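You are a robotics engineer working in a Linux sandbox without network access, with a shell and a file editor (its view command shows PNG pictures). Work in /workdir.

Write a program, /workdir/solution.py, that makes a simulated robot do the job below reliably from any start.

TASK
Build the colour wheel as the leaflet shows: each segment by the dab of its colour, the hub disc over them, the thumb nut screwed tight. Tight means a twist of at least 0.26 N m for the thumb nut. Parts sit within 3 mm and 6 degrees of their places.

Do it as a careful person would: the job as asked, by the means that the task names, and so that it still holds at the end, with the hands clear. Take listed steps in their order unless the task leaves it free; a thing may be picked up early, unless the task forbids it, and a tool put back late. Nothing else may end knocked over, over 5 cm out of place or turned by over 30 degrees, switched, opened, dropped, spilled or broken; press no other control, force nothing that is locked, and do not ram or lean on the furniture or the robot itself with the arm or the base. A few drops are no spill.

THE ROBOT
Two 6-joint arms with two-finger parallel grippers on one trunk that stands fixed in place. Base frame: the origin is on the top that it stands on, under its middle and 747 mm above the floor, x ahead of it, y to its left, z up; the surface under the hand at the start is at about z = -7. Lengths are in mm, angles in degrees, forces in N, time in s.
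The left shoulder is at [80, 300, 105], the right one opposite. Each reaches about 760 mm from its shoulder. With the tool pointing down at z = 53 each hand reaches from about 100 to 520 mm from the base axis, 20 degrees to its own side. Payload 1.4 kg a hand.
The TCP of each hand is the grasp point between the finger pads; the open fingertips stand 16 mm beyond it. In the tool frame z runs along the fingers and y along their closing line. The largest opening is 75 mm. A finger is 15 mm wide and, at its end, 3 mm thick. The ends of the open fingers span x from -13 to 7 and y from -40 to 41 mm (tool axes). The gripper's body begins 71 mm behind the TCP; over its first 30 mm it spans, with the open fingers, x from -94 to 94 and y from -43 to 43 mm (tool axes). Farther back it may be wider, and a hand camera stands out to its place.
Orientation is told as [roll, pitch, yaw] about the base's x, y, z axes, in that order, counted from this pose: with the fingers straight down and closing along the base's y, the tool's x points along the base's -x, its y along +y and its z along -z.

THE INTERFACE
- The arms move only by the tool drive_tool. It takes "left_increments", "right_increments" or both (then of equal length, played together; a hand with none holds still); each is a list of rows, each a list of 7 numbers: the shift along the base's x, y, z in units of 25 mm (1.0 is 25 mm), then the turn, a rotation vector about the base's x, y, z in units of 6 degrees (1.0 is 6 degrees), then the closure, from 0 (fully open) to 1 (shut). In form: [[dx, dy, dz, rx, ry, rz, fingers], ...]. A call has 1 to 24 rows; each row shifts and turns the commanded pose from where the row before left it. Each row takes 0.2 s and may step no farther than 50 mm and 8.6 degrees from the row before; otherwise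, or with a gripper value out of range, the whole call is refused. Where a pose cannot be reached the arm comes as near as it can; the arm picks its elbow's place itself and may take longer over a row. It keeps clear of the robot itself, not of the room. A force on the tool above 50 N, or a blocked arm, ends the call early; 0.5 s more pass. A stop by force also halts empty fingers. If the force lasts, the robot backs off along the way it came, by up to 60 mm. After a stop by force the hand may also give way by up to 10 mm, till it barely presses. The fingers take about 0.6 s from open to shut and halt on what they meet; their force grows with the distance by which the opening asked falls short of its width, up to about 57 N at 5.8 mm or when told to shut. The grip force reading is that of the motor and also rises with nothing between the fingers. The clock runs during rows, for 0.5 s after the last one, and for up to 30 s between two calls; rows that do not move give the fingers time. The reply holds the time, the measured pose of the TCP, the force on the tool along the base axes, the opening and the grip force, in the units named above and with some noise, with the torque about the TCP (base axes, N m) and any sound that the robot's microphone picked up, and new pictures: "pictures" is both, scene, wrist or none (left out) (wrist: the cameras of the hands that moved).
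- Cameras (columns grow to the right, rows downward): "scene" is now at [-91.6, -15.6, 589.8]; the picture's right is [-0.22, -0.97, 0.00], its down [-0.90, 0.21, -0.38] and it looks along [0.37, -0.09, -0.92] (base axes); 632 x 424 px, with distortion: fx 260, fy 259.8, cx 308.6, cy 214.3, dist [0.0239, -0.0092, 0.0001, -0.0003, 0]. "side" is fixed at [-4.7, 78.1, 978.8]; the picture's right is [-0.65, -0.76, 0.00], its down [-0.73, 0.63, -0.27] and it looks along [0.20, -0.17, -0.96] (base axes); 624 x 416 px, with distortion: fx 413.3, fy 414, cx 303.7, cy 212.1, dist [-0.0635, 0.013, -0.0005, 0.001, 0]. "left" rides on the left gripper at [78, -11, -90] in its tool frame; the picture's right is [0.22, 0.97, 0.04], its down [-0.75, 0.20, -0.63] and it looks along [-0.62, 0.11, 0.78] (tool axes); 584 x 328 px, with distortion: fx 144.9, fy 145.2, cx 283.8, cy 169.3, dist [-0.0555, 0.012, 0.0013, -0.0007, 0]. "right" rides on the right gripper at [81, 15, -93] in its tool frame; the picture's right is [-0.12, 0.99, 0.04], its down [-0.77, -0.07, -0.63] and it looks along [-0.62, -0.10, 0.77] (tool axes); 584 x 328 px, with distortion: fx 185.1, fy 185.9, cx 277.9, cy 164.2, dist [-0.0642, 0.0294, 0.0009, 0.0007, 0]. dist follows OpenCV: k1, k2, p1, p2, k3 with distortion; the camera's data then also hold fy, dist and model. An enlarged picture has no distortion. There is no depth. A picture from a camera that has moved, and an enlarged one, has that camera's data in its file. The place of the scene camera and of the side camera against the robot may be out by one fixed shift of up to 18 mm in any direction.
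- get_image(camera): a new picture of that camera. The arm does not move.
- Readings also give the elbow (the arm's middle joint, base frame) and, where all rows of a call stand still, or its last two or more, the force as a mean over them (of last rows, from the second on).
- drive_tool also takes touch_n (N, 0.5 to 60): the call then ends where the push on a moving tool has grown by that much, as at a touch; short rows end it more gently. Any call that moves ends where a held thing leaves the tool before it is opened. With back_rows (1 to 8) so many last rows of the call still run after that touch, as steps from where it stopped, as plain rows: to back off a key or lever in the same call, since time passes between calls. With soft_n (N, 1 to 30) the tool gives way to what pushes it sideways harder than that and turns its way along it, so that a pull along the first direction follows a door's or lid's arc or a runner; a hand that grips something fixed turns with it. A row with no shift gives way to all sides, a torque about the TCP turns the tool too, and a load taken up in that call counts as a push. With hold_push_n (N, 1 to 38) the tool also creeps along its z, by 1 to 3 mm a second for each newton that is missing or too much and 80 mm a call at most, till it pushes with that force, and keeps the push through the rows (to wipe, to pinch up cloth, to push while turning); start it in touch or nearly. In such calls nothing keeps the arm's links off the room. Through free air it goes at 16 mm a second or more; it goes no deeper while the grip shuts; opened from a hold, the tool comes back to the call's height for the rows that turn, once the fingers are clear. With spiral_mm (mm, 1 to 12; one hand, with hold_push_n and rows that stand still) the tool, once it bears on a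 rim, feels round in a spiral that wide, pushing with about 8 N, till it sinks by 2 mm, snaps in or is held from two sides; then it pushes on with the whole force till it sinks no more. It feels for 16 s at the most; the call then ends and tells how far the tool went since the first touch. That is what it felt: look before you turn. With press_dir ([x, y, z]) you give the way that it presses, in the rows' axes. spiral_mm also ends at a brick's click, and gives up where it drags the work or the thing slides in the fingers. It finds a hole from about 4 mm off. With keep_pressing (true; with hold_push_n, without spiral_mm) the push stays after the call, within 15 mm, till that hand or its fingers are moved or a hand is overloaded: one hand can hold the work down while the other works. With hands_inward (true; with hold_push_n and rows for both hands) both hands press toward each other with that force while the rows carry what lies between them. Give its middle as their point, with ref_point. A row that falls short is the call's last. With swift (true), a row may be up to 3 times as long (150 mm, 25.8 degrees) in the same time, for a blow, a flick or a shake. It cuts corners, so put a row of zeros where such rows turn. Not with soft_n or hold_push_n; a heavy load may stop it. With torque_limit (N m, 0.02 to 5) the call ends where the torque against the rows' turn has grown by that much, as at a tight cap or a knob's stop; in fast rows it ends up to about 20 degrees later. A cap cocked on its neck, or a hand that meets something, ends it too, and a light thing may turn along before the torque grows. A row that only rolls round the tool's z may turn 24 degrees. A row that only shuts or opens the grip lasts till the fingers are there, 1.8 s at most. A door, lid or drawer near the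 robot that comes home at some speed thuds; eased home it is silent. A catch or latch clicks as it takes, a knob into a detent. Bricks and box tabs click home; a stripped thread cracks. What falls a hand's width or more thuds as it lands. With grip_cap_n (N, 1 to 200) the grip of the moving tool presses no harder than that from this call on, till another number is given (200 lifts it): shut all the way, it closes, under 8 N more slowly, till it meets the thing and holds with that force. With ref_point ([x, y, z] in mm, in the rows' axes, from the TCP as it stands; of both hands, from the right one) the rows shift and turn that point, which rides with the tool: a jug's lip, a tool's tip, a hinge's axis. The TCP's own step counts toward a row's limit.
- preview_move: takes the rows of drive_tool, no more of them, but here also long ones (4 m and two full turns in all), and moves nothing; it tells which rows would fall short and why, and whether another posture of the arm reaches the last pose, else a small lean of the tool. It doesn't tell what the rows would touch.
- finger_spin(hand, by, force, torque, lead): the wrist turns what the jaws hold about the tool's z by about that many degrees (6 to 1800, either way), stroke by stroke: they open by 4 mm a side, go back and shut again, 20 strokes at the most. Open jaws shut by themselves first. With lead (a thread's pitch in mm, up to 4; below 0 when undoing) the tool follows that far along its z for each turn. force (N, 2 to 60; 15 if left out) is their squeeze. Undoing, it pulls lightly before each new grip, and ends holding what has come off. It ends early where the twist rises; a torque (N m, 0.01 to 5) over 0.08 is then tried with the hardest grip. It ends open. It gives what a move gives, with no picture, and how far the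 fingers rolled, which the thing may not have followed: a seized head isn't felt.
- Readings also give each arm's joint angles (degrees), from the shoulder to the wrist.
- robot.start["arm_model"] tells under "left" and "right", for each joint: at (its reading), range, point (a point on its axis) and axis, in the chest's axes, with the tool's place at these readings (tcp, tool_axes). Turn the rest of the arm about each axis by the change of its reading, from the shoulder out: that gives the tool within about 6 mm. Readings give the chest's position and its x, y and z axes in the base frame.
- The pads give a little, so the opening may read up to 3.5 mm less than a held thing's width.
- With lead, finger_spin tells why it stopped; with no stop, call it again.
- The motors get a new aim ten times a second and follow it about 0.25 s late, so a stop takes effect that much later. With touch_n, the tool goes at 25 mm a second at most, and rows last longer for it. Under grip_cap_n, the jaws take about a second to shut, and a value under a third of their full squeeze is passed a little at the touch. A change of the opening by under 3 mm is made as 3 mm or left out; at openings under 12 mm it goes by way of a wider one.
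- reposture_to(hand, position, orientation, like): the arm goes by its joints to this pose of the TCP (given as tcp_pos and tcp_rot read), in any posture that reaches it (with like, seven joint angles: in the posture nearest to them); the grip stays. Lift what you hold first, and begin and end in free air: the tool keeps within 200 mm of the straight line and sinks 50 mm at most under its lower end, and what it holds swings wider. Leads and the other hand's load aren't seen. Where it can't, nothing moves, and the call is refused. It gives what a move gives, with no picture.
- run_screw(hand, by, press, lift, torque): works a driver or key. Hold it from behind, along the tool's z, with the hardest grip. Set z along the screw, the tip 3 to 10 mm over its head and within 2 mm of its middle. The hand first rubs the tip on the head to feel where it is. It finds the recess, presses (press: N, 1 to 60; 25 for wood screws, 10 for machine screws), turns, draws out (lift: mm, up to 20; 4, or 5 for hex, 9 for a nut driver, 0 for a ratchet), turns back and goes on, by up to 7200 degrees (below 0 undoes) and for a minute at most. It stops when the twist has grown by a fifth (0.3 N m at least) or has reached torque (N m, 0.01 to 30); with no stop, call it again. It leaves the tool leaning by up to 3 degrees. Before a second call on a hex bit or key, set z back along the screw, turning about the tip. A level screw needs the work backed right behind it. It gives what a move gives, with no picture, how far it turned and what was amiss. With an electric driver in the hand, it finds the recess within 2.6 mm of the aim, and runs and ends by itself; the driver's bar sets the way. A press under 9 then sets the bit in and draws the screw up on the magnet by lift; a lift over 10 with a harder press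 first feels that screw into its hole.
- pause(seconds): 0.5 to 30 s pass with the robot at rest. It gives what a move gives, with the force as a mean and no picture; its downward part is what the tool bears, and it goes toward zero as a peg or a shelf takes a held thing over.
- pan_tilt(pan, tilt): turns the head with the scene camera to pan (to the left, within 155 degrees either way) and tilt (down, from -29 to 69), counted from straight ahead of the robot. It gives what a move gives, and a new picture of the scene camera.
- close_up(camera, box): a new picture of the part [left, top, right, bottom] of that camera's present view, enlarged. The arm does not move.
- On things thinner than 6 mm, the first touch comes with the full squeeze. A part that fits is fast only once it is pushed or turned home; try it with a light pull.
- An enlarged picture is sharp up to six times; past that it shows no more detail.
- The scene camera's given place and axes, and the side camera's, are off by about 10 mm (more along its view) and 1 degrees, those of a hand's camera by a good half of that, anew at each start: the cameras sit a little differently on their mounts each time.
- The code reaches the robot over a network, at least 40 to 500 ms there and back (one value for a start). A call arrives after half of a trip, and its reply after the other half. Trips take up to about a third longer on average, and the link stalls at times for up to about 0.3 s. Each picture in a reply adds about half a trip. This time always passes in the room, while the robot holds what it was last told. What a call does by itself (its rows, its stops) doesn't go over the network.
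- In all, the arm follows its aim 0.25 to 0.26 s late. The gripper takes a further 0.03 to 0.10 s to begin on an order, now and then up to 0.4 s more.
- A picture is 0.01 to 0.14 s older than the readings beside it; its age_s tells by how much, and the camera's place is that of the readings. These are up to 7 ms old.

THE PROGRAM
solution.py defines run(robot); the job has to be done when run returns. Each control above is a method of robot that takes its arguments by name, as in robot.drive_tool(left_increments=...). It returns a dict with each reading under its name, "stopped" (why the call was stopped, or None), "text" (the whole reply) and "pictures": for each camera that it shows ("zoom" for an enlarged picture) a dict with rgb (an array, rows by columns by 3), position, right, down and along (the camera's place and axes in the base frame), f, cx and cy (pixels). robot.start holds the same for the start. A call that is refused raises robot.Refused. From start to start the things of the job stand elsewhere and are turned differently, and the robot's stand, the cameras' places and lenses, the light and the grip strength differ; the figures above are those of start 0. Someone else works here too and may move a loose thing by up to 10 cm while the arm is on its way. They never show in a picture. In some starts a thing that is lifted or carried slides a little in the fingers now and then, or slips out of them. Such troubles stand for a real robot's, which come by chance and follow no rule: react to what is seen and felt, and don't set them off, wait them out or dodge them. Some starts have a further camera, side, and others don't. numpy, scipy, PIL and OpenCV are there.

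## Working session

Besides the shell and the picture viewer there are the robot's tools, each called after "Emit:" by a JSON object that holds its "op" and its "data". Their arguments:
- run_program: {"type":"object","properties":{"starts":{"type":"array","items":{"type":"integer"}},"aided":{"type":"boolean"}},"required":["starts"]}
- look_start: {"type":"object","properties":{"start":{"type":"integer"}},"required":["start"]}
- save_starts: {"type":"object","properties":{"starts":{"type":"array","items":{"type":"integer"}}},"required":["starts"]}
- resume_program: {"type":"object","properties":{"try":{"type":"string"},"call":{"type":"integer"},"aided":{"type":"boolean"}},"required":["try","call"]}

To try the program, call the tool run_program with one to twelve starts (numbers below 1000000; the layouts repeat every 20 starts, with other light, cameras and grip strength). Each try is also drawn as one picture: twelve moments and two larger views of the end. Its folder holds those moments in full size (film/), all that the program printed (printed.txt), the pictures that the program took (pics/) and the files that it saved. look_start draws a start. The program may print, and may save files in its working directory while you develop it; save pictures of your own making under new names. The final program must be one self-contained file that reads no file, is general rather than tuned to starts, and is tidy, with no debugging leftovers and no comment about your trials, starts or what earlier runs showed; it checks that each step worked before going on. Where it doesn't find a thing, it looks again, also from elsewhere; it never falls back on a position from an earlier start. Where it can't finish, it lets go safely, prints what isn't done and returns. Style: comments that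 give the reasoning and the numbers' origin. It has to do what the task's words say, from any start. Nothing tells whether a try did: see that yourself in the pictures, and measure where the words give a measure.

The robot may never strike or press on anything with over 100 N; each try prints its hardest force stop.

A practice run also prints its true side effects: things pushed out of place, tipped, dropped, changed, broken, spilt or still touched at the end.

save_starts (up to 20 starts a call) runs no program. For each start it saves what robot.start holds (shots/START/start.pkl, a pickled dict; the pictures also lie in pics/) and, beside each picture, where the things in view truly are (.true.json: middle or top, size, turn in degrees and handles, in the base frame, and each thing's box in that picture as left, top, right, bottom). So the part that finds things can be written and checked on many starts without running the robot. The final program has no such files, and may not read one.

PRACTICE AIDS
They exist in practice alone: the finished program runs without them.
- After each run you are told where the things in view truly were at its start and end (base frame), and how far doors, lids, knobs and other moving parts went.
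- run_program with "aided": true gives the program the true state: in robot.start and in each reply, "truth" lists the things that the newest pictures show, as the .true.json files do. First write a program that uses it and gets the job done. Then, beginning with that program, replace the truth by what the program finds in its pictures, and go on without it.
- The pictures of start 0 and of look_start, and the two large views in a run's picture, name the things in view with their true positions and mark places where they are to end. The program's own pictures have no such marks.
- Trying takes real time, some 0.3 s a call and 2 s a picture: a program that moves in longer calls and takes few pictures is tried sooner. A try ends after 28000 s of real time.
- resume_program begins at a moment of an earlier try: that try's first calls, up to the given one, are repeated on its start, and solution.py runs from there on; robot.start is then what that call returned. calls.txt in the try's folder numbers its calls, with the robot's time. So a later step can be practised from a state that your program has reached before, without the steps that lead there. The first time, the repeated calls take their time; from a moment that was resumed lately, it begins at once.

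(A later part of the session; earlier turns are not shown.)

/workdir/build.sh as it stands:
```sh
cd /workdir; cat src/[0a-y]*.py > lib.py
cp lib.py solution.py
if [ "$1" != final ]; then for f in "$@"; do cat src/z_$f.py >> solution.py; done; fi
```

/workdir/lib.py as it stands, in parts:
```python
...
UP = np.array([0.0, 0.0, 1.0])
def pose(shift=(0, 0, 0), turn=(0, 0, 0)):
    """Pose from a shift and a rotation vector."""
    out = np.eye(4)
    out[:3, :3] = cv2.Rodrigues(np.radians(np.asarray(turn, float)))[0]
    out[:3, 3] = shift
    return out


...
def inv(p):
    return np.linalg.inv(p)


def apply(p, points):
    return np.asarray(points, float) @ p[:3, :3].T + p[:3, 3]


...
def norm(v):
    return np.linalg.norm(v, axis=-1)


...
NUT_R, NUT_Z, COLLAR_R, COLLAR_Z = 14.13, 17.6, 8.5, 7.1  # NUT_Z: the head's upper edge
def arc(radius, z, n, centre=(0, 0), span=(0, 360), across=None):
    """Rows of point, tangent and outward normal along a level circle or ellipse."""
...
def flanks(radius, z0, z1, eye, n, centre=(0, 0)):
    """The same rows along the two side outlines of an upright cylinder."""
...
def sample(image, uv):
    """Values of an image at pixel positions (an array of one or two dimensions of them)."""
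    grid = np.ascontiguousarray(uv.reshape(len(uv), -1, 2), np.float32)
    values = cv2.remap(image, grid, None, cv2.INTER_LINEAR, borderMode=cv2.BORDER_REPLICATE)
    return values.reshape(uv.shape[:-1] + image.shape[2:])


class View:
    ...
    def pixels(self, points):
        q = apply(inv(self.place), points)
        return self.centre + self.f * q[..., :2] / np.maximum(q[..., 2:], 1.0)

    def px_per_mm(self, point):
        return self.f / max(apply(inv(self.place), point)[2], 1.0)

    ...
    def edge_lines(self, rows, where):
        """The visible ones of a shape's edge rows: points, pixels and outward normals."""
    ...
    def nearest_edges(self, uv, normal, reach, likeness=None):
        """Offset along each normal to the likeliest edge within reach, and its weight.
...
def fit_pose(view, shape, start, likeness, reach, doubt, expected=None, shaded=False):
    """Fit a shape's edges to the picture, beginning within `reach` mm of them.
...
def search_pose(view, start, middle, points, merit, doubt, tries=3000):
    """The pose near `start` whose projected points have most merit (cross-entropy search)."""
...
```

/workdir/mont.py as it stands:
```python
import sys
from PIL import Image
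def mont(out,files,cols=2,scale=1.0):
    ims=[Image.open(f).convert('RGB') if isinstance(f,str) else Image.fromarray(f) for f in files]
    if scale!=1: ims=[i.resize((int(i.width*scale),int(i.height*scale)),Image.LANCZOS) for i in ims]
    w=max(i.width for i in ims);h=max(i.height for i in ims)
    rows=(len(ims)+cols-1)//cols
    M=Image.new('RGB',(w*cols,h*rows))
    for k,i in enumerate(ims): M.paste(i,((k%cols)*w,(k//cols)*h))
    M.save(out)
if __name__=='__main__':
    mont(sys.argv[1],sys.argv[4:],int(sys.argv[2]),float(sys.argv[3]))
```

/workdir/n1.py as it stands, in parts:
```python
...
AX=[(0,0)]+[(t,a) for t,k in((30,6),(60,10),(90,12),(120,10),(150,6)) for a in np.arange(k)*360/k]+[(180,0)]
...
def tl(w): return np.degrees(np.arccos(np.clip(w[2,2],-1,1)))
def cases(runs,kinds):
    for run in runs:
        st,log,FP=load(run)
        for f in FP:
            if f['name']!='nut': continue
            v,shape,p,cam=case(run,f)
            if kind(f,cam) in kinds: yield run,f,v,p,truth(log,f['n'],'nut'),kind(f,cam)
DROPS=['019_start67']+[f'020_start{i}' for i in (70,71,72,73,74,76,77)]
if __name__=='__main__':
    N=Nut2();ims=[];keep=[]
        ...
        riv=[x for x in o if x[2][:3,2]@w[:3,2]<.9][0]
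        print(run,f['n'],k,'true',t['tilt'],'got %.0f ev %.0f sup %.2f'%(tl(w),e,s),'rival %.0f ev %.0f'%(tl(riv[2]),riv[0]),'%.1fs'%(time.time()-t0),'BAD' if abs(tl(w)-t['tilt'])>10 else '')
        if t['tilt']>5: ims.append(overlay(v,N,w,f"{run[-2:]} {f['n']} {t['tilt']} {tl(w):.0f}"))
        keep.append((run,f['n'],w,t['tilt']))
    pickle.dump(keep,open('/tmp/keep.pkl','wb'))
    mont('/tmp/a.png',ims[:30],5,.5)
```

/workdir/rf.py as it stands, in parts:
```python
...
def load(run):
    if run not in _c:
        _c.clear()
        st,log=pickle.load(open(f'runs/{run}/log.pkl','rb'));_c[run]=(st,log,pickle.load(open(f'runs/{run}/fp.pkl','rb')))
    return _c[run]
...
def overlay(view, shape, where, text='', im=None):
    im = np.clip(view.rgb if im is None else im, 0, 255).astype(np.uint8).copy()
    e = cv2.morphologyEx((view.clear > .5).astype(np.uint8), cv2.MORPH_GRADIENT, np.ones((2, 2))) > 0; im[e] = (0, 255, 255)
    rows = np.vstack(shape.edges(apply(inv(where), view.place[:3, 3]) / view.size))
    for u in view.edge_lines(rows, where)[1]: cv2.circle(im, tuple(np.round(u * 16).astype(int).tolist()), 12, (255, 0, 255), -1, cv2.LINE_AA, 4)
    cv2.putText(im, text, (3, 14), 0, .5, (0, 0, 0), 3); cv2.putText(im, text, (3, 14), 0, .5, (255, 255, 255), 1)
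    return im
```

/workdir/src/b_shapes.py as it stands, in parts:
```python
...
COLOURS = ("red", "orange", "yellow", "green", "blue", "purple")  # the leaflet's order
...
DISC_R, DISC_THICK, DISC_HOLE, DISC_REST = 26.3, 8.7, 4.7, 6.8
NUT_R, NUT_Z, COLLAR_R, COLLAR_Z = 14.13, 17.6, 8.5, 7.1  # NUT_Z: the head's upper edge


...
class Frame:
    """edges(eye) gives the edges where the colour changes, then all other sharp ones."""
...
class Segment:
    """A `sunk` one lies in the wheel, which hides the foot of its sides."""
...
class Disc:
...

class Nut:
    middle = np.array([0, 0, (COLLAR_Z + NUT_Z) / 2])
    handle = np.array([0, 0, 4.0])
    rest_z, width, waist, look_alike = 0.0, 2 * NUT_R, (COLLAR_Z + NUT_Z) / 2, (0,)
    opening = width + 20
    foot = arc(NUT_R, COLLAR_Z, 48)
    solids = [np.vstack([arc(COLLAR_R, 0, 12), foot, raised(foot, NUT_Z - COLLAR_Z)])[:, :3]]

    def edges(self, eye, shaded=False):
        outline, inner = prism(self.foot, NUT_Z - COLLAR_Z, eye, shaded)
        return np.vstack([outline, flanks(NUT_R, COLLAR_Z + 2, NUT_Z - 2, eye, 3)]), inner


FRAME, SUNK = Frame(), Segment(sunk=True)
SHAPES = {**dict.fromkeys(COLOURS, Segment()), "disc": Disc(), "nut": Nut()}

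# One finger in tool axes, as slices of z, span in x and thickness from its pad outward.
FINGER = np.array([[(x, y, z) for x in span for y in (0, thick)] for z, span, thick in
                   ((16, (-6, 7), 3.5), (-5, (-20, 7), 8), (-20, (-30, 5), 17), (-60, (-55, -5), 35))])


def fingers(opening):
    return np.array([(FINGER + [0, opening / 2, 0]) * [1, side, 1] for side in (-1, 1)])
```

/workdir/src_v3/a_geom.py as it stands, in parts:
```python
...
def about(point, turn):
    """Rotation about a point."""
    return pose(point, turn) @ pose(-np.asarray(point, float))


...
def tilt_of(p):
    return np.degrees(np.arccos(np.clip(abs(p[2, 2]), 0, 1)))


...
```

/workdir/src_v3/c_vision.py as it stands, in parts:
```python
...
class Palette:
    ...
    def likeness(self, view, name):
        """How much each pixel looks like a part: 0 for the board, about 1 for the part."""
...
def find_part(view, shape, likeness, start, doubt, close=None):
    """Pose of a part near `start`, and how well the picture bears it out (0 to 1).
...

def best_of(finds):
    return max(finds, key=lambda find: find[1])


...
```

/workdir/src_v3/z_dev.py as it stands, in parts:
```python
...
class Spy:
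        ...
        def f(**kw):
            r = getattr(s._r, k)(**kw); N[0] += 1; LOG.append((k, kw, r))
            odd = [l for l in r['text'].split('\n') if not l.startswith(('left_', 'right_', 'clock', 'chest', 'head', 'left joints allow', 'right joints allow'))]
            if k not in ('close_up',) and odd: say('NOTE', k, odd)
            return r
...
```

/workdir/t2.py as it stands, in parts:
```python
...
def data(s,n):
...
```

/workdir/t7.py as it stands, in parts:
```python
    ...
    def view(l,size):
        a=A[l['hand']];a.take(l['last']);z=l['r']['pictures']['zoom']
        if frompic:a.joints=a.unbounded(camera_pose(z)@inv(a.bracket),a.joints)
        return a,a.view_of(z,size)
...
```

View /tmp/a.png

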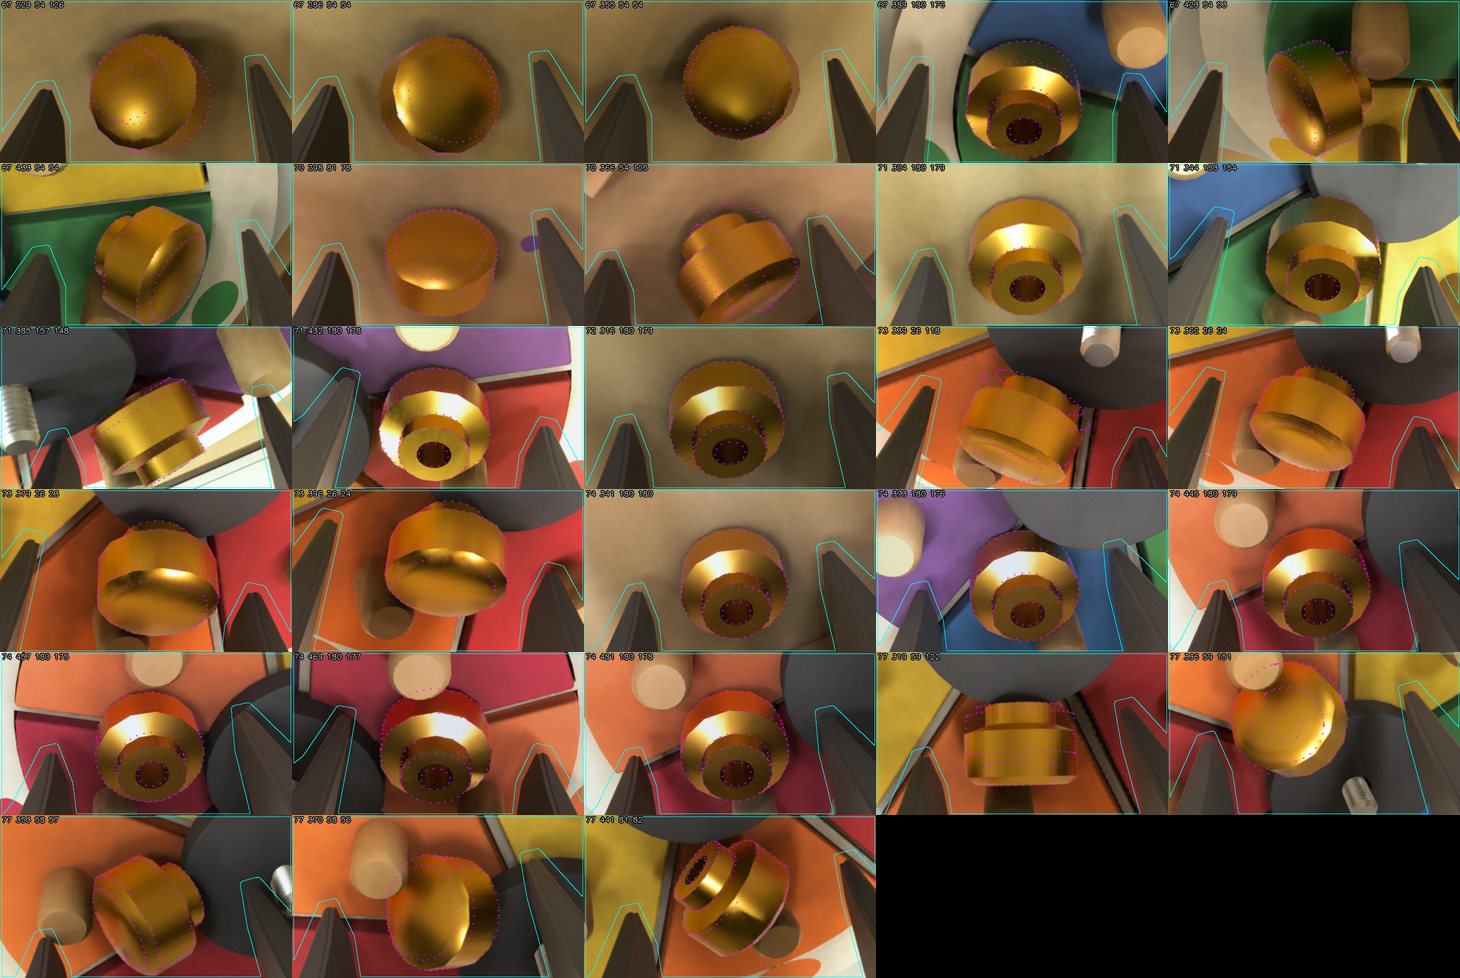

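```bash
cd /workdir && cat > n2.py <<'E'
from n1 import *
keep={(r,n):(w,t) for r,n,w,t in pickle.load(open('/tmp/keep.pkl','rb'))}
C=[(v,keep[run,f['n']][0]) for run,f,v,p,t,k in cases(DROPS,['near']) if abs(tl(keep[run,f['n']][0])-t['tilt'])<10]
class Nut3(Nut2):
    def __init__(s,p):
        h,c,z1,z2,z3,t,z4,R=p
        s.profile=np.array([(c,0),(c,z1),(R,z2),(R,z3),(t,z4)])
        s.rims=np.vstack([arc(r,z,n)+np.r_[np.zeros(8),np.sign(z-12)] for (r,z),n in zip([(h,0),*s.profile],(12,30,30,48,48,30))])
    def allrows(s,eye):
        radii,heights=s.profile.T
        return np.vstack([s.rims]+[flanks(radii[i],heights[i]+1,heights[i+1]-1,eye,3+i) for i in (0,2)])
    def masks(s,eye):
        radii,heights=s.profile.T;rows=s.allrows(eye)
        ray=(eye-rows[:,:3])/norm(eye-rows[:,:3])[:,None]
        x,y,z=np.moveaxis(rows[:,:3]+np.multiply.outer([[1],[-1]]*np.geomspace(.5,24,10),ray),-1,0)
        hidden,backed=(np.hypot(x,y)<np.interp(z,heights,radii,0,0)-.01).any(1)
        return ~hidden&~backed,~hidden&backed&(rows[:,2]<heights[-1]-.01)
    def edges(s,eye,shaded=False):
        r=s.allrows(eye);a,b=s.masks(eye);return r[a],r[b]
p=np.array((3.6,8.6,5.6,8.0,18.0,10,19.8,NUT_R))
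for it in range(8):
    N=Nut3(p);data=[];C2=[]
    for v,w in C:
        w,s=fit_pose(v,N,w,None,.6,(4,4,4,15,15,15));C2.append((v,w))
        eye=apply(inv(w),v.place[:3,3])/v.size;a,b=N.masks(eye);m=a|b
        v2=copy.copy(v);v2.clear=np.ones_like(v.clear)
        _,uv,n=v2.edge_lines(N.allrows(eye)[m],w);o,wt=v.nearest_edges(uv,n,5)
        data.append((v,w,eye,m,uv+n*o[:,None],n,wt))
    C=C2
    def res(x):
        M=Nut3(np.r_[x[:5],10,x[5],NUT_R]);out=[]
        for (v,w,eye,m,uv,n,wt),d in zip(data,x[6:].reshape(-1,5)):
            q=v.pixels(apply(w@pose(d[:3],(*d[3:],0)),M.allrows(eye)[m,:3]*v.size));out.append(((q-uv)*n).sum(1)*wt)
        return np.concatenate(out)
    r=least_squares(res,np.r_[p[:5],p[6],np.zeros(5*len(data))],loss='cauchy',f_scale=1.5,max_nfev=4)
    p[:5]=r.x[:5];p[6]=r.x[5];print(p,r.cost)
E
time python n2.py
```

```text
[ 4.03  8.74  5.47  7.07 17.78 10.   18.95 14.13] 1613.0984135818394
[ 3.88  8.81  4.67  6.94 17.76 10.   18.61 14.13] 1473.3538012139245
[ 4.54  8.8   4.82  6.92 17.77 10.   18.58 14.13] 1512.929623816532
[ 4.54  8.8   4.82  6.92 17.77 10.   18.58 14.13] 1453.1532301998632
[ 4.54  8.8   4.82  6.92 17.77 10.   18.58 14.13] 1446.9683368853634
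[ 4.54  8.8   4.82  6.92 17.77 10.   18.58 14.13] 1481.2452299747843
[ 4.54  8.8   4.82  6.92 17.77 10.   18.58 14.13] 1460.3635022604444
[ 4.54  8.8   4.82  6.92 17.77 10.   18.58 14.13] 1479.9809368955603
real	0m18.544s
user	0m20.590s
sys	0m0.469s
```

```bash
cd /workdir && sed -i 's/loss=.cauchy.,f_scale=1.5,max_nfev=4/loss="soft_l1",f_scale=.7,diff_step=None,x_scale="jac",max_nfev=25/; s/out.append(((q-uv)\*n).sum(1)\*wt)/out.append(((q-uv)*n).sum(1)*wt);out.append(d*.3)/; s/^p=np.array((3.6,8.6,5.6,8.0,18.0,10,19.8,NUT_R))/p=np.array((4.3,8.8,5,7.0,17.7,10,19.3,NUT_R))/' n2.py && cat >> n2.py <<'E'
mont('/tmp/a.png',[overlay(v,N,w) for v,w in C if 20<tl(w)<179][2:20:2],3,.85)
E
rm /tmp/a.png; time python n2.py
```

```text
[ 4.24  8.8   4.94  6.94 17.82 10.   19.42 14.13] 1041.210816242546
[ 4.24  8.79  4.95  6.95 17.84 10.   19.24 14.13] 1053.6195308494116
[ 4.24  8.79  4.95  6.96 17.88 10.   18.84 14.13] 1015.3422733105618
[ 4.24  8.79  4.94  6.97 17.91 10.   18.67 14.13] 1000.6270079052135
[ 4.24  8.8   4.91  6.96 17.9  10.   18.62 14.13] 1016.1264186761125
[ 4.24  8.8   4.91  6.95 17.9  10.   18.61 14.13] 1015.6277707405083
[ 4.24  8.8   4.9   6.95 17.89 10.   18.59 14.13] 1014.2532540223983
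[ 4.24  8.8   4.91  6.96 17.89 10.   18.59 14.13] 1014.9587555675722
real	0m59.102s
user	1m9.107s
sys	0m0.494s
```

View /tmp/a.png

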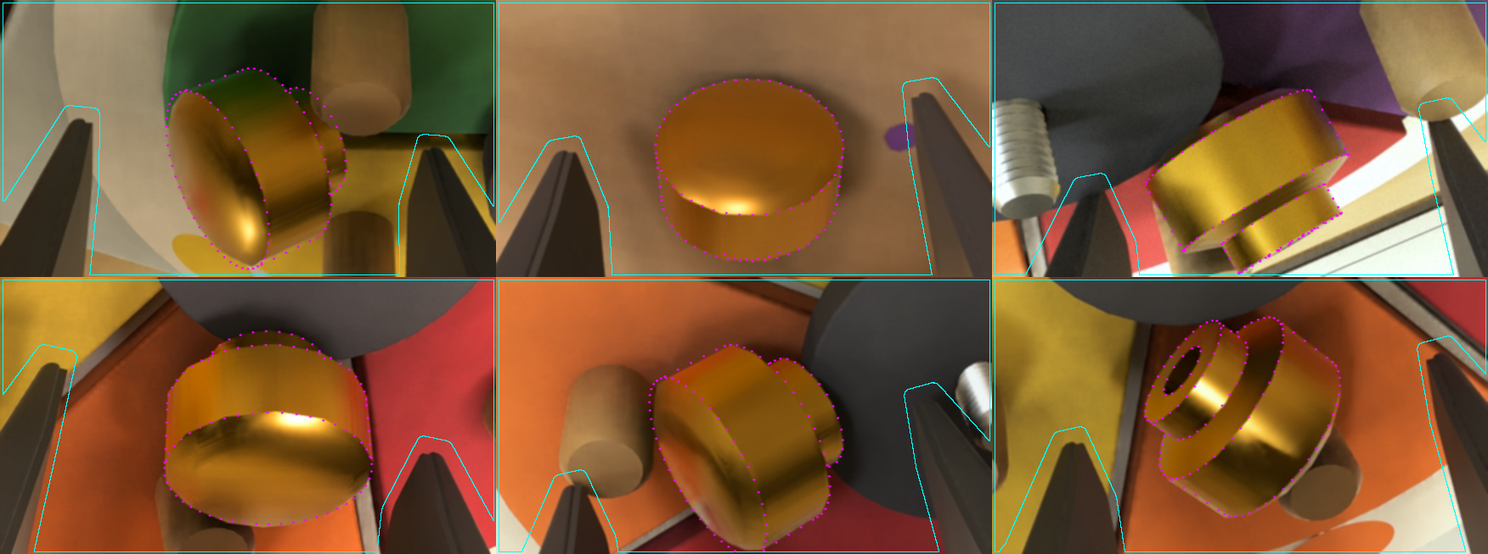

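```bash
cd /workdir && python - <<'E'
p='src/b_shapes.py'; s=open(p).read()
s=s.replace('''NUT_R, NUT_Z, COLLAR_R, COLLAR_Z = 14.13, 17.6, 8.5, 7.1  # NUT_Z: the head's upper edge
''','''NUT_R, NUT_HOLE = 14.13, 4.25
# Radius and height of the nut's rims: collar, head, and the chamfer of its closed top.
NUT_PROFILE = ((8.8, 0), (8.8, 4.9), (NUT_R, 7.0), (NUT_R, 17.9), (12.0, 19.9))
''')
a=s.index('class Nut:');b=s.index('FRAME, SUNK =')
s=s[:a]+'''class Nut:
    radii, heights = np.array(NUT_PROFILE).T
    rest_z, width, waist, look_alike = 0.0, 2 * NUT_R, heights[2:4].mean(), (0,)
    middle = np.array([0, 0, waist])
    handle = np.array([0, 0, 4.0])
    opening = width + 20
    foot = arc(NUT_R, heights[2], 48)
    rims = np.vstack([arc(r, z, int(3.4 * r)) for r, z in ((NUT_HOLE, 0), *NUT_PROFILE)])
    rims[:, 8] = np.sign(rims[:, 2] - waist)  # seen from the side, outward is along the axis
    solids = [rims[:, :3]]

    def edges(self, eye, shaded=False):
        """From any side, as it may have fallen over: each line of sight is probed for brass."""
        walls = [flanks(self.radii[i], self.heights[i] + 1, self.heights[i + 1] - 1, eye, 3 + i) for i in (0, 2)]
        rows = np.vstack([self.rims, *walls])
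        sight = (eye - rows[:, :3]) / norm(eye - rows[:, :3])[:, None]
        probes = rows[:, :3] + np.multiply.outer([[1], [-1]] * np.geomspace(0.5, 24, 10), sight)
        inside = norm(probes[..., :2]) < np.interp(probes[..., 2], self.heights, self.radii, 0, 0) - 0.01
        hidden, backed = inside.any(1)
        sharp = rows[:, 2] < self.heights[-1]
        return rows[~hidden & ~backed], rows[~hidden & backed & sharp]


'''+s[b:]
open(p,'w').write(s)
E
sh build.sh dev drop; cat > n3.py <<'E'
from n1 import *
from multiprocessing import Pool
NUT=SHAPES['nut']
def find_lie(view,near):
    middle=NUT.middle*view.size;centre=apply(near,middle);scale=view.px_per_mm(centre)
    dy,dx=np.gradient(view.rgb,axis=(0,1))
    tensor=np.stack([dx*dx,2*dx*dy,dy*dy],-1).sum(2)
    tensor/=tensor[...,:1]+tensor[...,2:]+(G/scale**.5)**2
    tensor=cv2.GaussianBlur(tensor*view.clear[...,None],(0,0),BL*scale)
    out=[]
    for t,a in AX:
        s=pose(centre,a*UP)@pose(turn=(0,t,0))@pose(-middle)
        pts,_,n=view.edge_lines(np.vstack(NUT.edges(apply(inv(s),view.place[:3,3])/view.size)),s)
        k=np.c_[n[:,0]**2-.4,n[:,0]*n[:,1],n[:,1]**2-.4]
        s=search_pose(view,s,NUT.middle,pts[::2]/view.size,lambda uv:(sample(tensor,uv)*k[::2]).sum((1,2)),(3,3,3,8,8,8),1000)
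        w,sup=fit_pose(view,NUT,s,None,1.5,(4,4,4,15,15,15))
        out.append((ev(view,w),sup,w))
    return sorted(out,key=lambda o:-o[0])
def ev(view,where):
    rows=np.vstack(NUT.edges(apply(inv(where),view.place[:3,3])/view.size))
    _,uv,n=view.edge_lines(rows,where)
    if len(uv)<12: return -99
    o,w=view.nearest_edges(uv,n,2)
    tol=max(.8,.35*view.px_per_mm(where[:3,3]))
    return np.sum(np.sqrt(w)*(abs(o)<tol)-.6)
G,BL=6,.5
def one(run):
    L=[];ims=[]
    for run,f,v,p,t,k in cases([run],sys.argv[1].split(',')):
        t0=time.time();o=find_lie(v,f['out'][0]);e,s,w=o[0]
        riv=[x for x in o if x[2][:3,2]@w[:3,2]<.9][0];bad=abs(tl(w)-t['tilt'])>10
        L.append(f"{run} {f['n']} {k} true {t['tilt']} "+'got %.0f ev %.0f sup %.2f'%(tl(w),e,s)+' rival %.0f ev %.0f'%(tl(riv[2]),riv[0])+' %.1fs '%(time.time()-t0)+('BAD' if bad else ''))
        if bad or e-riv[0]<5: ims.append(overlay(v,NUT,w,f"{run[-2:]} {f['n']} {t['tilt']} {tl(w):.0f}"))
    return L,ims
if __name__=='__main__':
    cv2.setNumThreads(1)
    R=Pool(4).map(one,DROPS if len(sys.argv)<3 else [d[5:] for d in glob.glob(f'runs/{sys.argv[2]}*')]);print(*sum([r[0] for r in R],[]),sep='\n')
    mont('/tmp/a.png',sum([r[1] for r in R],[])[:12],3,.8)
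E
rm /tmp/a.png; nproc; OMP_NUM_THREADS=1 python n3.py hover
```

```text
2
019_start67 214 hover true 0 got 0 ev 24 sup 0.97 rival 32 ev 16 3.4s 
019_start67 227 hover true 54 got 54 ev 25 sup 0.99 rival 22 ev 13 3.6s 
019_start67 284 hover true 54 got 53 ev 27 sup 0.99 rival 31 ev 15 3.6s 
019_start67 353 hover true 54 got 54 ev 29 sup 0.99 rival 31 ev 6 3.8s 
019_start67 387 hover true 180 got 180 ev 54 sup 0.98 rival 1 ev 25 3.7s 
019_start67 421 hover true 54 got 54 ev 27 sup 0.94 rival 36 ev 1 3.5s 
019_start67 431 hover true 54 got 54 ev 29 sup 0.99 rival 27 ev 9 4.0s 
020_start70 281 hover true 0 got 1 ev 25 sup 0.97 rival 31 ev 16 3.7s 
020_start70 296 hover true 81 got 81 ev 24 sup 0.97 rival 28 ev 1 3.6s 
020_start70 364 hover true 54 got 54 ev 23 sup 0.95 rival 22 ev -5 3.5s 
020_start70 374 hover true 54 got 57 ev 16 sup 0.96 rival 29 ev -10 3.8s 
020_start70 390 hover true 54 got 53 ev 33 sup 0.98 rival 131 ev -8 3.5s 
020_start70 406 hover true 54 got 61 ev -8 sup 0.59 rival 30 ev -23 3.8s 
020_start70 422 hover true 54 got 29 ev -12 sup 0.69 rival 16 ev -17 4.0s BAD
020_start71 286 hover true 0 got 0 ev 28 sup 1.00 rival 33 ev 18 3.4s 
020_start71 302 hover true 180 got 180 ev 52 sup 0.98 rival 1 ev 28 3.2s 
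020_start71 341 hover true 153 got 153 ev 39 sup 0.90 rival 27 ev 16 3.4s 
020_start71 383 hover true 157 got 158 ev 52 sup 0.99 rival 22 ev 17 3.7s 
020_start71 400 hover true 180 got 37 ev -9 sup 0.68 rival 81 ev -13 3.2s BAD
020_start71 415 hover true 180 got 18 ev -14 sup 0.52 rival 65 ev -16 3.6s BAD
020_start71 430 hover true 180 got 180 ev 52 sup 1.00 rival 0 ev 29 4.0s 
020_start72 299 hover true 0 got 1 ev 28 sup 0.99 rival 33 ev 18 3.5s 
020_start72 314 hover true 180 got 180 ev 54 sup 1.00 rival 1 ev 27 3.7s 
020_start72 363 hover true 0 got 1 ev 19 sup 0.83 rival 29 ev 8 3.7s 
020_start73 323 hover true 0 got 1 ev 27 sup 0.99 rival 33 ev 14 3.7s 
020_start73 337 hover true 26 got 26 ev 28 sup 0.96 rival 86 ev 5 3.5s 
020_start73 345 hover true 26 got 26 ev 30 sup 0.98 rival 45 ev 5 3.8s 
020_start73 360 hover true 26 got 26 ev 28 sup 0.98 rival 29 ev 7 3.9s 
020_start73 377 hover true 26 got 26 ev 32 sup 0.99 rival 81 ev -0 3.8s 
020_start73 394 hover true 26 got 26 ev 29 sup 0.97 rival 45 ev 1 3.8s 
020_start74 322 hover true 0 got 0 ev 29 sup 0.99 rival 31 ev 16 3.7s 
020_start74 339 hover true 180 got 180 ev 54 sup 1.00 rival 0 ev 28 3.6s 
020_start74 371 hover true 180 got 180 ev 48 sup 0.93 rival 1 ev 25 2.6s 
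020_start74 443 hover true 180 got 180 ev 54 sup 1.00 rival 1 ev 31 1.8s 
020_start74 455 hover true 180 got 180 ev 55 sup 1.00 rival 0 ev 29 1.7s 
020_start74 467 hover true 180 got 180 ev 52 sup 0.99 rival 0 ev 27 1.6s 
020_start74 479 hover true 180 got 180 ev 56 sup 1.00 rival 1 ev 31 1.7s 
020_start76 267 hover true 0 got 1 ev 25 sup 0.94 rival 33 ev 19 3.9s 
020_start76 284 hover true 0 got 0 ev 28 sup 1.00 rival 31 ev 15 3.6s 
020_start77 298 hover true 0 got 1 ev 21 sup 0.94 rival 34 ev 18 3.5s 
020_start77 317 hover true 59 got 59 ev 25 sup 0.95 rival 44 ev -1 3.6s 
020_start77 334 hover true 59 got 58 ev 30 sup 0.95 rival 19 ev -4 1.7s 
020_start77 351 hover true 59 got 58 ev 27 sup 0.97 rival 27 ev 3 1.5s 
020_start77 368 hover true 58 got 58 ev 25 sup 0.94 rival 26 ev 4 1.6s 
020_start77 438 hover true 81 got 81 ev 14 sup 0.88 rival 33 ev 0 1.7s 
020_start77 456 hover true 81 got 26 ev -6 sup 0.55 rival 104 ev -13 1.6s BAD
```

View /tmp/a.png

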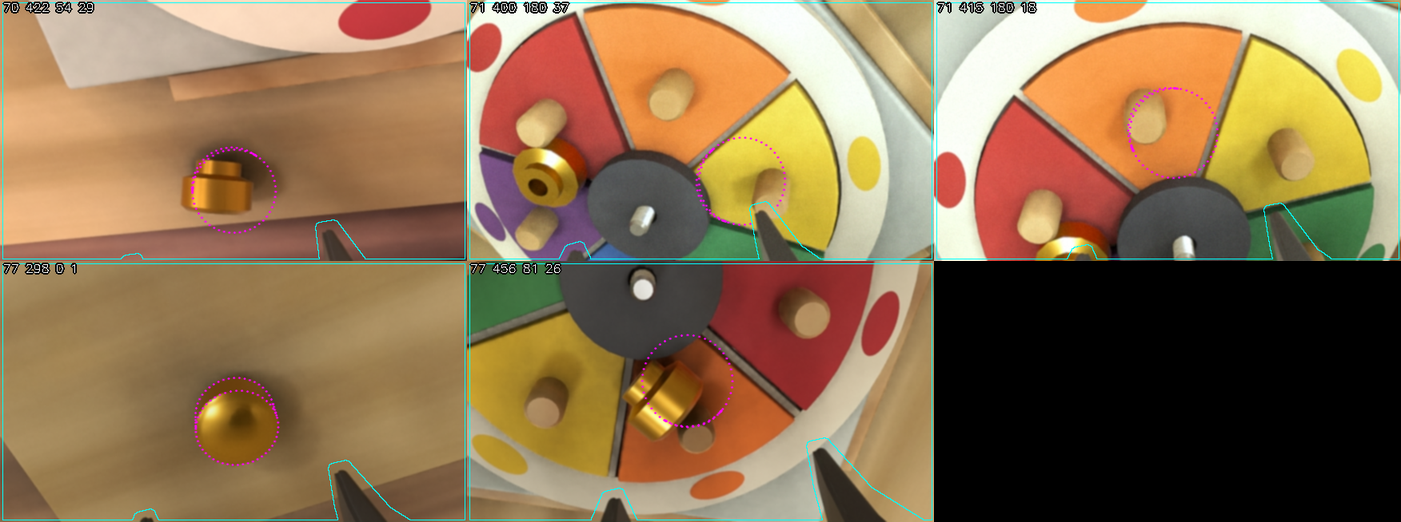

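```bash
cd /workdir && python - <<'E'
p='src/a_geom.py'; s=open(p).read()
s=s.replace("np.clip(abs(p[2, 2]), 0, 1)","np.clip(p[..., 2, 2], -1, 1)"); open(p,'w').write(s)

p='src/b_shapes.py'; s=open(p).read()
s=s.replace('''FRAME, SUNK = Frame(), Segment(sunk=True)
SHAPES = {**dict.fromkeys(COLOURS, Segment()), "disc": Disc(), "nut": Nut()}''','''FRAME, SUNK, NUT = Frame(), Segment(sunk=True), Nut()
SHAPES = {**dict.fromkeys(COLOURS, Segment()), "disc": Disc(), "nut": NUT}''')
s=s.replace('''

def fingers(opening)''','''# The two outer edges of the gripper body's front, which is 71 mm behind the TCP, with 10 to spare.
BODY = np.array([(x, y, -61) for x in (-94, 94) for y in np.linspace(-43, 43, 7)])


def fingers(opening)''')
open(p,'w').write(s)

p='src/c_vision.py'; s=open(p).read()
s=s.replace('''def best_of(finds):''','''def find_nut(view, starts, doubt, favourite):
    """Pose of the nut however it lies, by its edges alone, and how well they bear it out.

    Its outline is much the same from all sides, so the pose that explains most edges wins.
    `favourite` is a find by its colour; that stands unless another is clearly better."""
    def edges_at(where):
        eye = apply(inv(where), view.place[:3, 3]) / view.size
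        return view.edge_lines(np.vstack(NUT.edges(eye)), where)

    def evidence(where):
        _, uv, normal = edges_at(where)
        if len(uv) < 30:
            return -np.inf
        offset, weight = view.nearest_edges(uv, normal, 2)
        return np.sum(np.sqrt(weight) * (np.abs(offset) < max(0.8, 0.35 * scale)) - 0.6)

    def fit(start):
        points, _, normal = (column[::2] for column in edges_at(start))
        if len(points) < 15:
            return start, 0.0
        across = np.c_[normal ** 2 - 0.4, 2 * normal.prod(1)]  # an edge that runs askew counts against
        rough = search_pose(view, start, NUT.middle, points / view.size,
                            lambda uv: (sample(grain, uv) * across).sum((1, 2)), (*doubt[:3], 8, 8, 8))
        return fit_pose(view, NUT, rough, None, 1.5, (4, 4, 4, 15, 15, 15))

    scale = view.px_per_mm(favourite[0][:3, 3])
    dy, dx = np.gradient(view.rgb, axis=(0, 1))
    grain = np.stack([dx * dx, dy * dy, dx * dy], -1).sum(2)  # the way that edges run at each pixel
    grain *= view.clear[..., None] / (grain[..., :1] + grain[..., 1:2] + 36 / scale)
    grain = cv2.GaussianBlur(grain, (0, 0), 0.5 * scale)
    best = max(map(fit, starts), key=lambda find: evidence(find[0]))
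    # Edges alone bear out wrong poses by up to 0.7.
    return best if best[1] > 0.75 and evidence(best[0]) > evidence(favourite[0]) + 6 else favourite


def best_of(finds):''')
open(p,'w').write(s)
E
sh build.sh dev drop; cat > n4.py <<'E'
from n1 import *
from multiprocessing import Pool
def one(run):
    L=[];ims=[]
    for run,f,v,p,t,k in cases([run],['hover']):
        t0=time.time();w0=f['start'];d=f['a'][0]
        fav=find_part(v,NUT,p.likeness(v,'nut'),w0,d)
        mid=NUT.middle*v.size
        w,s=find_nut(v,[w0@about(mid,a*UP)@about(mid,(0,tt,0)) for tt,a in AX],d,fav)
        bad=abs(tl(w)-t['tilt'])>5 or s<.8 or (t['tilt']==0 and w is not fav[0])
        L.append(f"{run} {f['n']} true {t['tilt']} "+'got %.0f sup %.2f fav %.2f'%(tl(w),s,fav[1])+f' {apply(w,mid)-apply(w0,mid)}'+' %.1fs '%(time.time()-t0)+('fav ' if w is fav[0] else '')+('BAD' if bad else ''))
        if bad: ims.append(overlay(v,NUT,w,f"{run[-2:]} {f['n']} {t['tilt']} {tl(w):.0f}"))
    return L,ims
if __name__=='__main__':
    cv2.setNumThreads(1)
    R=Pool(2).map(one,DROPS if len(sys.argv)<2 else [d[5:] for a in sys.argv[1:] for d in glob.glob(f'runs/{a}*')]);print(*sum([r[0] for r in R],[]),sep='\n')
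    ims=sum([r[1] for r in R],[])[:12]
    if ims: mont('/tmp/a.png',ims,3,.8)
E
rm /tmp/a.png; OMP_NUM_THREADS=1 python n4.py
```

```text
019_start67 214 true 0 got 0 sup 0.98 fav 0.98 [ 0.22  4.5  -1.15] 1.7s fav 
019_start67 227 true 54 got 54 sup 0.99 fav 0.65 [ 0.96  3.74 -0.96] 1.7s 
019_start67 284 true 54 got 53 sup 0.99 fav 0.63 [ 0.32  3.58 -0.15] 1.7s 
019_start67 353 true 54 got 54 sup 0.98 fav 0.81 [12.89 -2.35 -9.78] 1.7s 
019_start67 387 true 180 got 180 sup 0.98 fav 0.77 [ 1.42  0.09 -1.11] 1.7s 
019_start67 421 true 54 got 54 sup 0.94 fav 0.52 [ 0.87 -1.37 -1.78] 1.7s 
019_start67 431 true 54 got 54 sup 1.00 fav 0.84 [-1.68  0.11 14.97] 1.8s 
020_start70 281 true 0 got 0 sup 0.99 fav 0.99 [ 0.44  2.17 -0.18] 1.7s fav 
020_start70 296 true 81 got 81 sup 0.96 fav 0.62 [-0.9   2.53  0.9 ] 1.7s 
020_start70 364 true 54 got 54 sup 0.95 fav 0.61 [ 7.07 -0.91 -6.48] 1.7s 
020_start70 374 true 54 got 57 sup 0.96 fav 0.41 [  8.74  -2.19 -11.34] 1.7s 
020_start70 390 true 54 got 129 sup 0.83 fav 0.52 [ 16.54 -11.97  -6.61] 1.6s BAD
020_start70 406 true 54 got 1 sup 0.25 fav 0.25 [ -0.28 -12.18   0.01] 1.7s fav BAD
020_start70 422 true 54 got 7 sup 0.46 fav 0.46 [ 16.72 -11.88  -0.86] 1.7s fav BAD
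020_start71 286 true 0 got 0 sup 1.00 fav 1.00 [ 3.3   3.37 -0.98] 1.8s fav 
020_start71 302 true 180 got 180 sup 0.98 fav 0.97 [ 4.02  1.49 -5.41] 1.7s 
020_start71 341 true 153 got 153 sup 0.88 fav 0.79 [ 1.53 -0.95 -0.02] 1.7s 
020_start71 383 true 157 got 158 sup 0.98 fav 0.76 [ 0.4   1.47 -0.63] 1.7s 
020_start71 400 true 180 got 38 sup 0.75 fav 0.48 [-10.34 -13.72  20.39] 1.8s BAD
020_start71 415 true 180 got 4 sup 0.28 fav 0.28 [ 4.81 -1.22 -1.76] 1.7s fav BAD
020_start71 430 true 180 got 180 sup 1.00 fav 0.79 [-9.3  -6.62  6.16] 1.7s 
020_start72 299 true 0 got 0 sup 0.99 fav 0.99 [ 0.47 -0.37  0.62] 1.7s fav 
020_start72 314 true 180 got 180 sup 1.00 fav 1.00 [ 3.47 -1.06 -4.37] 1.8s 
020_start72 363 true 0 got 0 sup 0.73 fav 0.73 [-3.14  0.36  1.6 ] 1.8s fav BAD
020_start73 323 true 0 got 0 sup 1.00 fav 1.00 [-0.93  2.05 -1.99] 1.7s fav 
020_start73 337 true 26 got 26 sup 0.96 fav 0.48 [-5.35 -2.15  8.45] 1.7s 
020_start73 345 true 26 got 30 sup 0.86 fav 0.52 [-15.53  -4.8   10.94] 1.6s 
020_start73 360 true 26 got 26 sup 0.97 fav 0.76 [ 3.38  1.42 -2.79] 1.8s 
020_start73 377 true 26 got 26 sup 0.99 fav 0.70 [ 14.14  11.23 -13.54] 1.6s 
020_start73 394 true 26 got 26 sup 0.85 fav 0.85 [ 12.49  10.95 -11.33] 1.6s fav 
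020_start74 322 true 0 got 0 sup 1.00 fav 1.00 [ 3.01  2.41 -0.01] 1.6s fav 
020_start74 339 true 180 got 180 sup 0.90 fav 1.00 [ 3.33  0.58 -4.21] 1.6s 
020_start74 371 true 180 got 180 sup 0.94 fav 0.79 [-1.12 -0.12 -0.41] 1.5s 
020_start74 443 true 180 got 180 sup 1.00 fav 1.00 [-6.57  2.17  7.69] 1.6s 
020_start74 455 true 180 got 180 sup 0.98 fav 1.00 [ 0.7   0.42 -1.71] 1.5s 
020_start74 467 true 180 got 180 sup 0.99 fav 0.79 [ 0.99 -0.44 -2.39] 1.6s 
020_start74 479 true 180 got 179 sup 1.00 fav 0.98 [-6.51  1.6   7.59] 1.6s 
020_start76 267 true 0 got 0 sup 0.96 fav 0.96 [2.65 3.15 1.33] 1.5s fav 
020_start76 284 true 0 got 1 sup 0.82 fav 0.82 [-2.07  2.12  1.84] 1.5s fav 
020_start77 298 true 0 got 0 sup 0.96 fav 0.96 [ 0.26 -1.35  0.82] 1.6s fav 
020_start77 317 true 59 got 59 sup 0.94 fav 0.86 [-9.53 -4.41 -0.16] 1.7s 
020_start77 334 true 59 got 58 sup 0.95 fav 0.56 [ 3.01  4.95 -9.9 ] 1.6s 
020_start77 351 true 59 got 58 sup 0.94 fav 0.64 [-19.78   4.41   9.96] 1.6s 
020_start77 368 true 58 got 58 sup 0.93 fav 0.65 [-18.85   1.79   9.7 ] 1.7s 
020_start77 438 true 81 got 81 sup 0.87 fav 0.66 [-11.77  -2.22 -13.25] 1.6s 
020_start77 456 true 81 got 81 sup 0.95 fav 0.39 [-11.67  -2.34 -12.3 ] 1.7s 
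```

```bash
cd /workdir && OMP_NUM_THREADS=1 python n4.py 013 017 019 | cut -c1-60 | paste - - 
```

```text
013_start47 220 true 0 got 0 sup 0.96 fav 0.96 [ 2.47  3.24 	013_start41 322 true 0 got 0 sup 0.97 fav 0.97 [ 2.45 -1.28 
013_start32 210 true 0 got 0 sup 0.97 fav 0.97 [ 3.96 -2.56 	013_start6 227 true 0 got 0 sup 0.98 fav 0.98 [ 3.47 -0.11  
013_start43 214 true 0 got 0 sup 0.98 fav 0.98 [2.62 1.22 2.	013_start36 210 true 0 got 0 sup 0.98 fav 0.98 [ 3.52 -3.79 
013_start42 204 true 0 got 3 sup 0.00 fav 0.00 [29.94 14.45 	013_start42 211 true 0 got 0 sup 0.99 fav 0.99 [2.11 0.69 0.
013_start40 203 true 0 got 0 sup 0.95 fav 0.95 [ 1.23 -0.45 	013_start45 208 true 0 got 0 sup 1.00 fav 1.00 [ 2.52 -1.6  
013_start44 214 true 0 got 0 sup 0.98 fav 0.98 [3.43 2.26 2.	013_start17 214 true 0 got 0 sup 0.99 fav 0.99 [4.52 3.7  2.
013_start11 212 true 0 got 0 sup 1.00 fav 1.00 [ 2.92 -1.5  	017_start48 214 true 0 got 0 sup 0.98 fav 0.98 [0.14 3.65 1.
017_start53 231 true 0 got 0 sup 0.99 fav 0.99 [1.29 0.81 2.	017_start50 218 true 0 got 0 sup 0.99 fav 0.99 [-2.34  0.48 
017_start49 227 true 0 got 0 sup 0.99 fav 0.99 [1.   0.15 2.	017_start51 215 true 0 got 0 sup 1.00 fav 1.00 [-1.97  3.41 
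017_start55 222 true 0 got 0 sup 0.99 fav 0.99 [0.46 2.9  3.	017_start57 223 true 0 got 0 sup 0.98 fav 0.98 [1.09 2.67 2.
017_start56 233 true 0 got 0 sup 0.97 fav 0.97 [-0.6   0.77 	017_start54 211 true 0 got 0 sup 0.98 fav 0.98 [0.99 1.87 2.
017_start52 215 true 0 got 0 sup 1.00 fav 1.00 [ 1.16 -0.88 	017_start17 222 true 0 got 0 sup 0.98 fav 0.98 [0.37 2.61 4.
017_start46 222 true 0 got 0 sup 1.00 fav 1.00 [-2.18  1.58 	019_start58 226 true 0 got 0 sup 0.99 fav 0.99 [0.3  0.92 0.
019_start65 219 true 0 got 0 sup 1.00 fav 1.00 [ 2.37 -1.15 	019_start61 216 true 0 got 0 sup 0.94 fav 0.94 [-1.16 -0.21 
019_start60 213 true 0 got 0 sup 0.98 fav 0.98 [1.22 1.38 0.	019_start68 212 true 0 got 0 sup 0.99 fav 0.99 [0.43 0.46 1.
019_start64 224 true 0 got 0 sup 0.98 fav 0.98 [0.11 1.69 1.	019_start63 217 true 0 got 0 sup 0.95 fav 0.95 [-2.51  0.54 
019_start67 214 true 0 got 0 sup 0.98 fav 0.98 [ 0.22  4.5  	019_start67 227 true 54 got 54 sup 0.99 fav 0.65 [ 0.96  3.7
019_start67 284 true 54 got 53 sup 0.99 fav 0.63 [ 0.32  3.5	019_start67 353 true 54 got 54 sup 0.98 fav 0.81 [12.89 -2.3
019_start67 387 true 180 got 180 sup 0.98 fav 0.77 [ 1.42  0	019_start67 421 true 54 got 54 sup 0.94 fav 0.52 [ 0.87 -1.3
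019_start67 431 true 54 got 54 sup 1.00 fav 0.84 [-1.68  0.1	019_start62 219 true 0 got 0 sup 0.99 fav 0.99 [0.21 1.54 0.
019_start69 215 true 0 got 0 sup 1.00 fav 1.00 [ 2.07 -0.42 	019_start59 208 true 0 got 0 sup 0.98 fav 0.98 [ 1.79 -0.03 
019_start66 232 true 0 got 0 sup 0.99 fav 0.99 [ 2.02 -1.88 	
```

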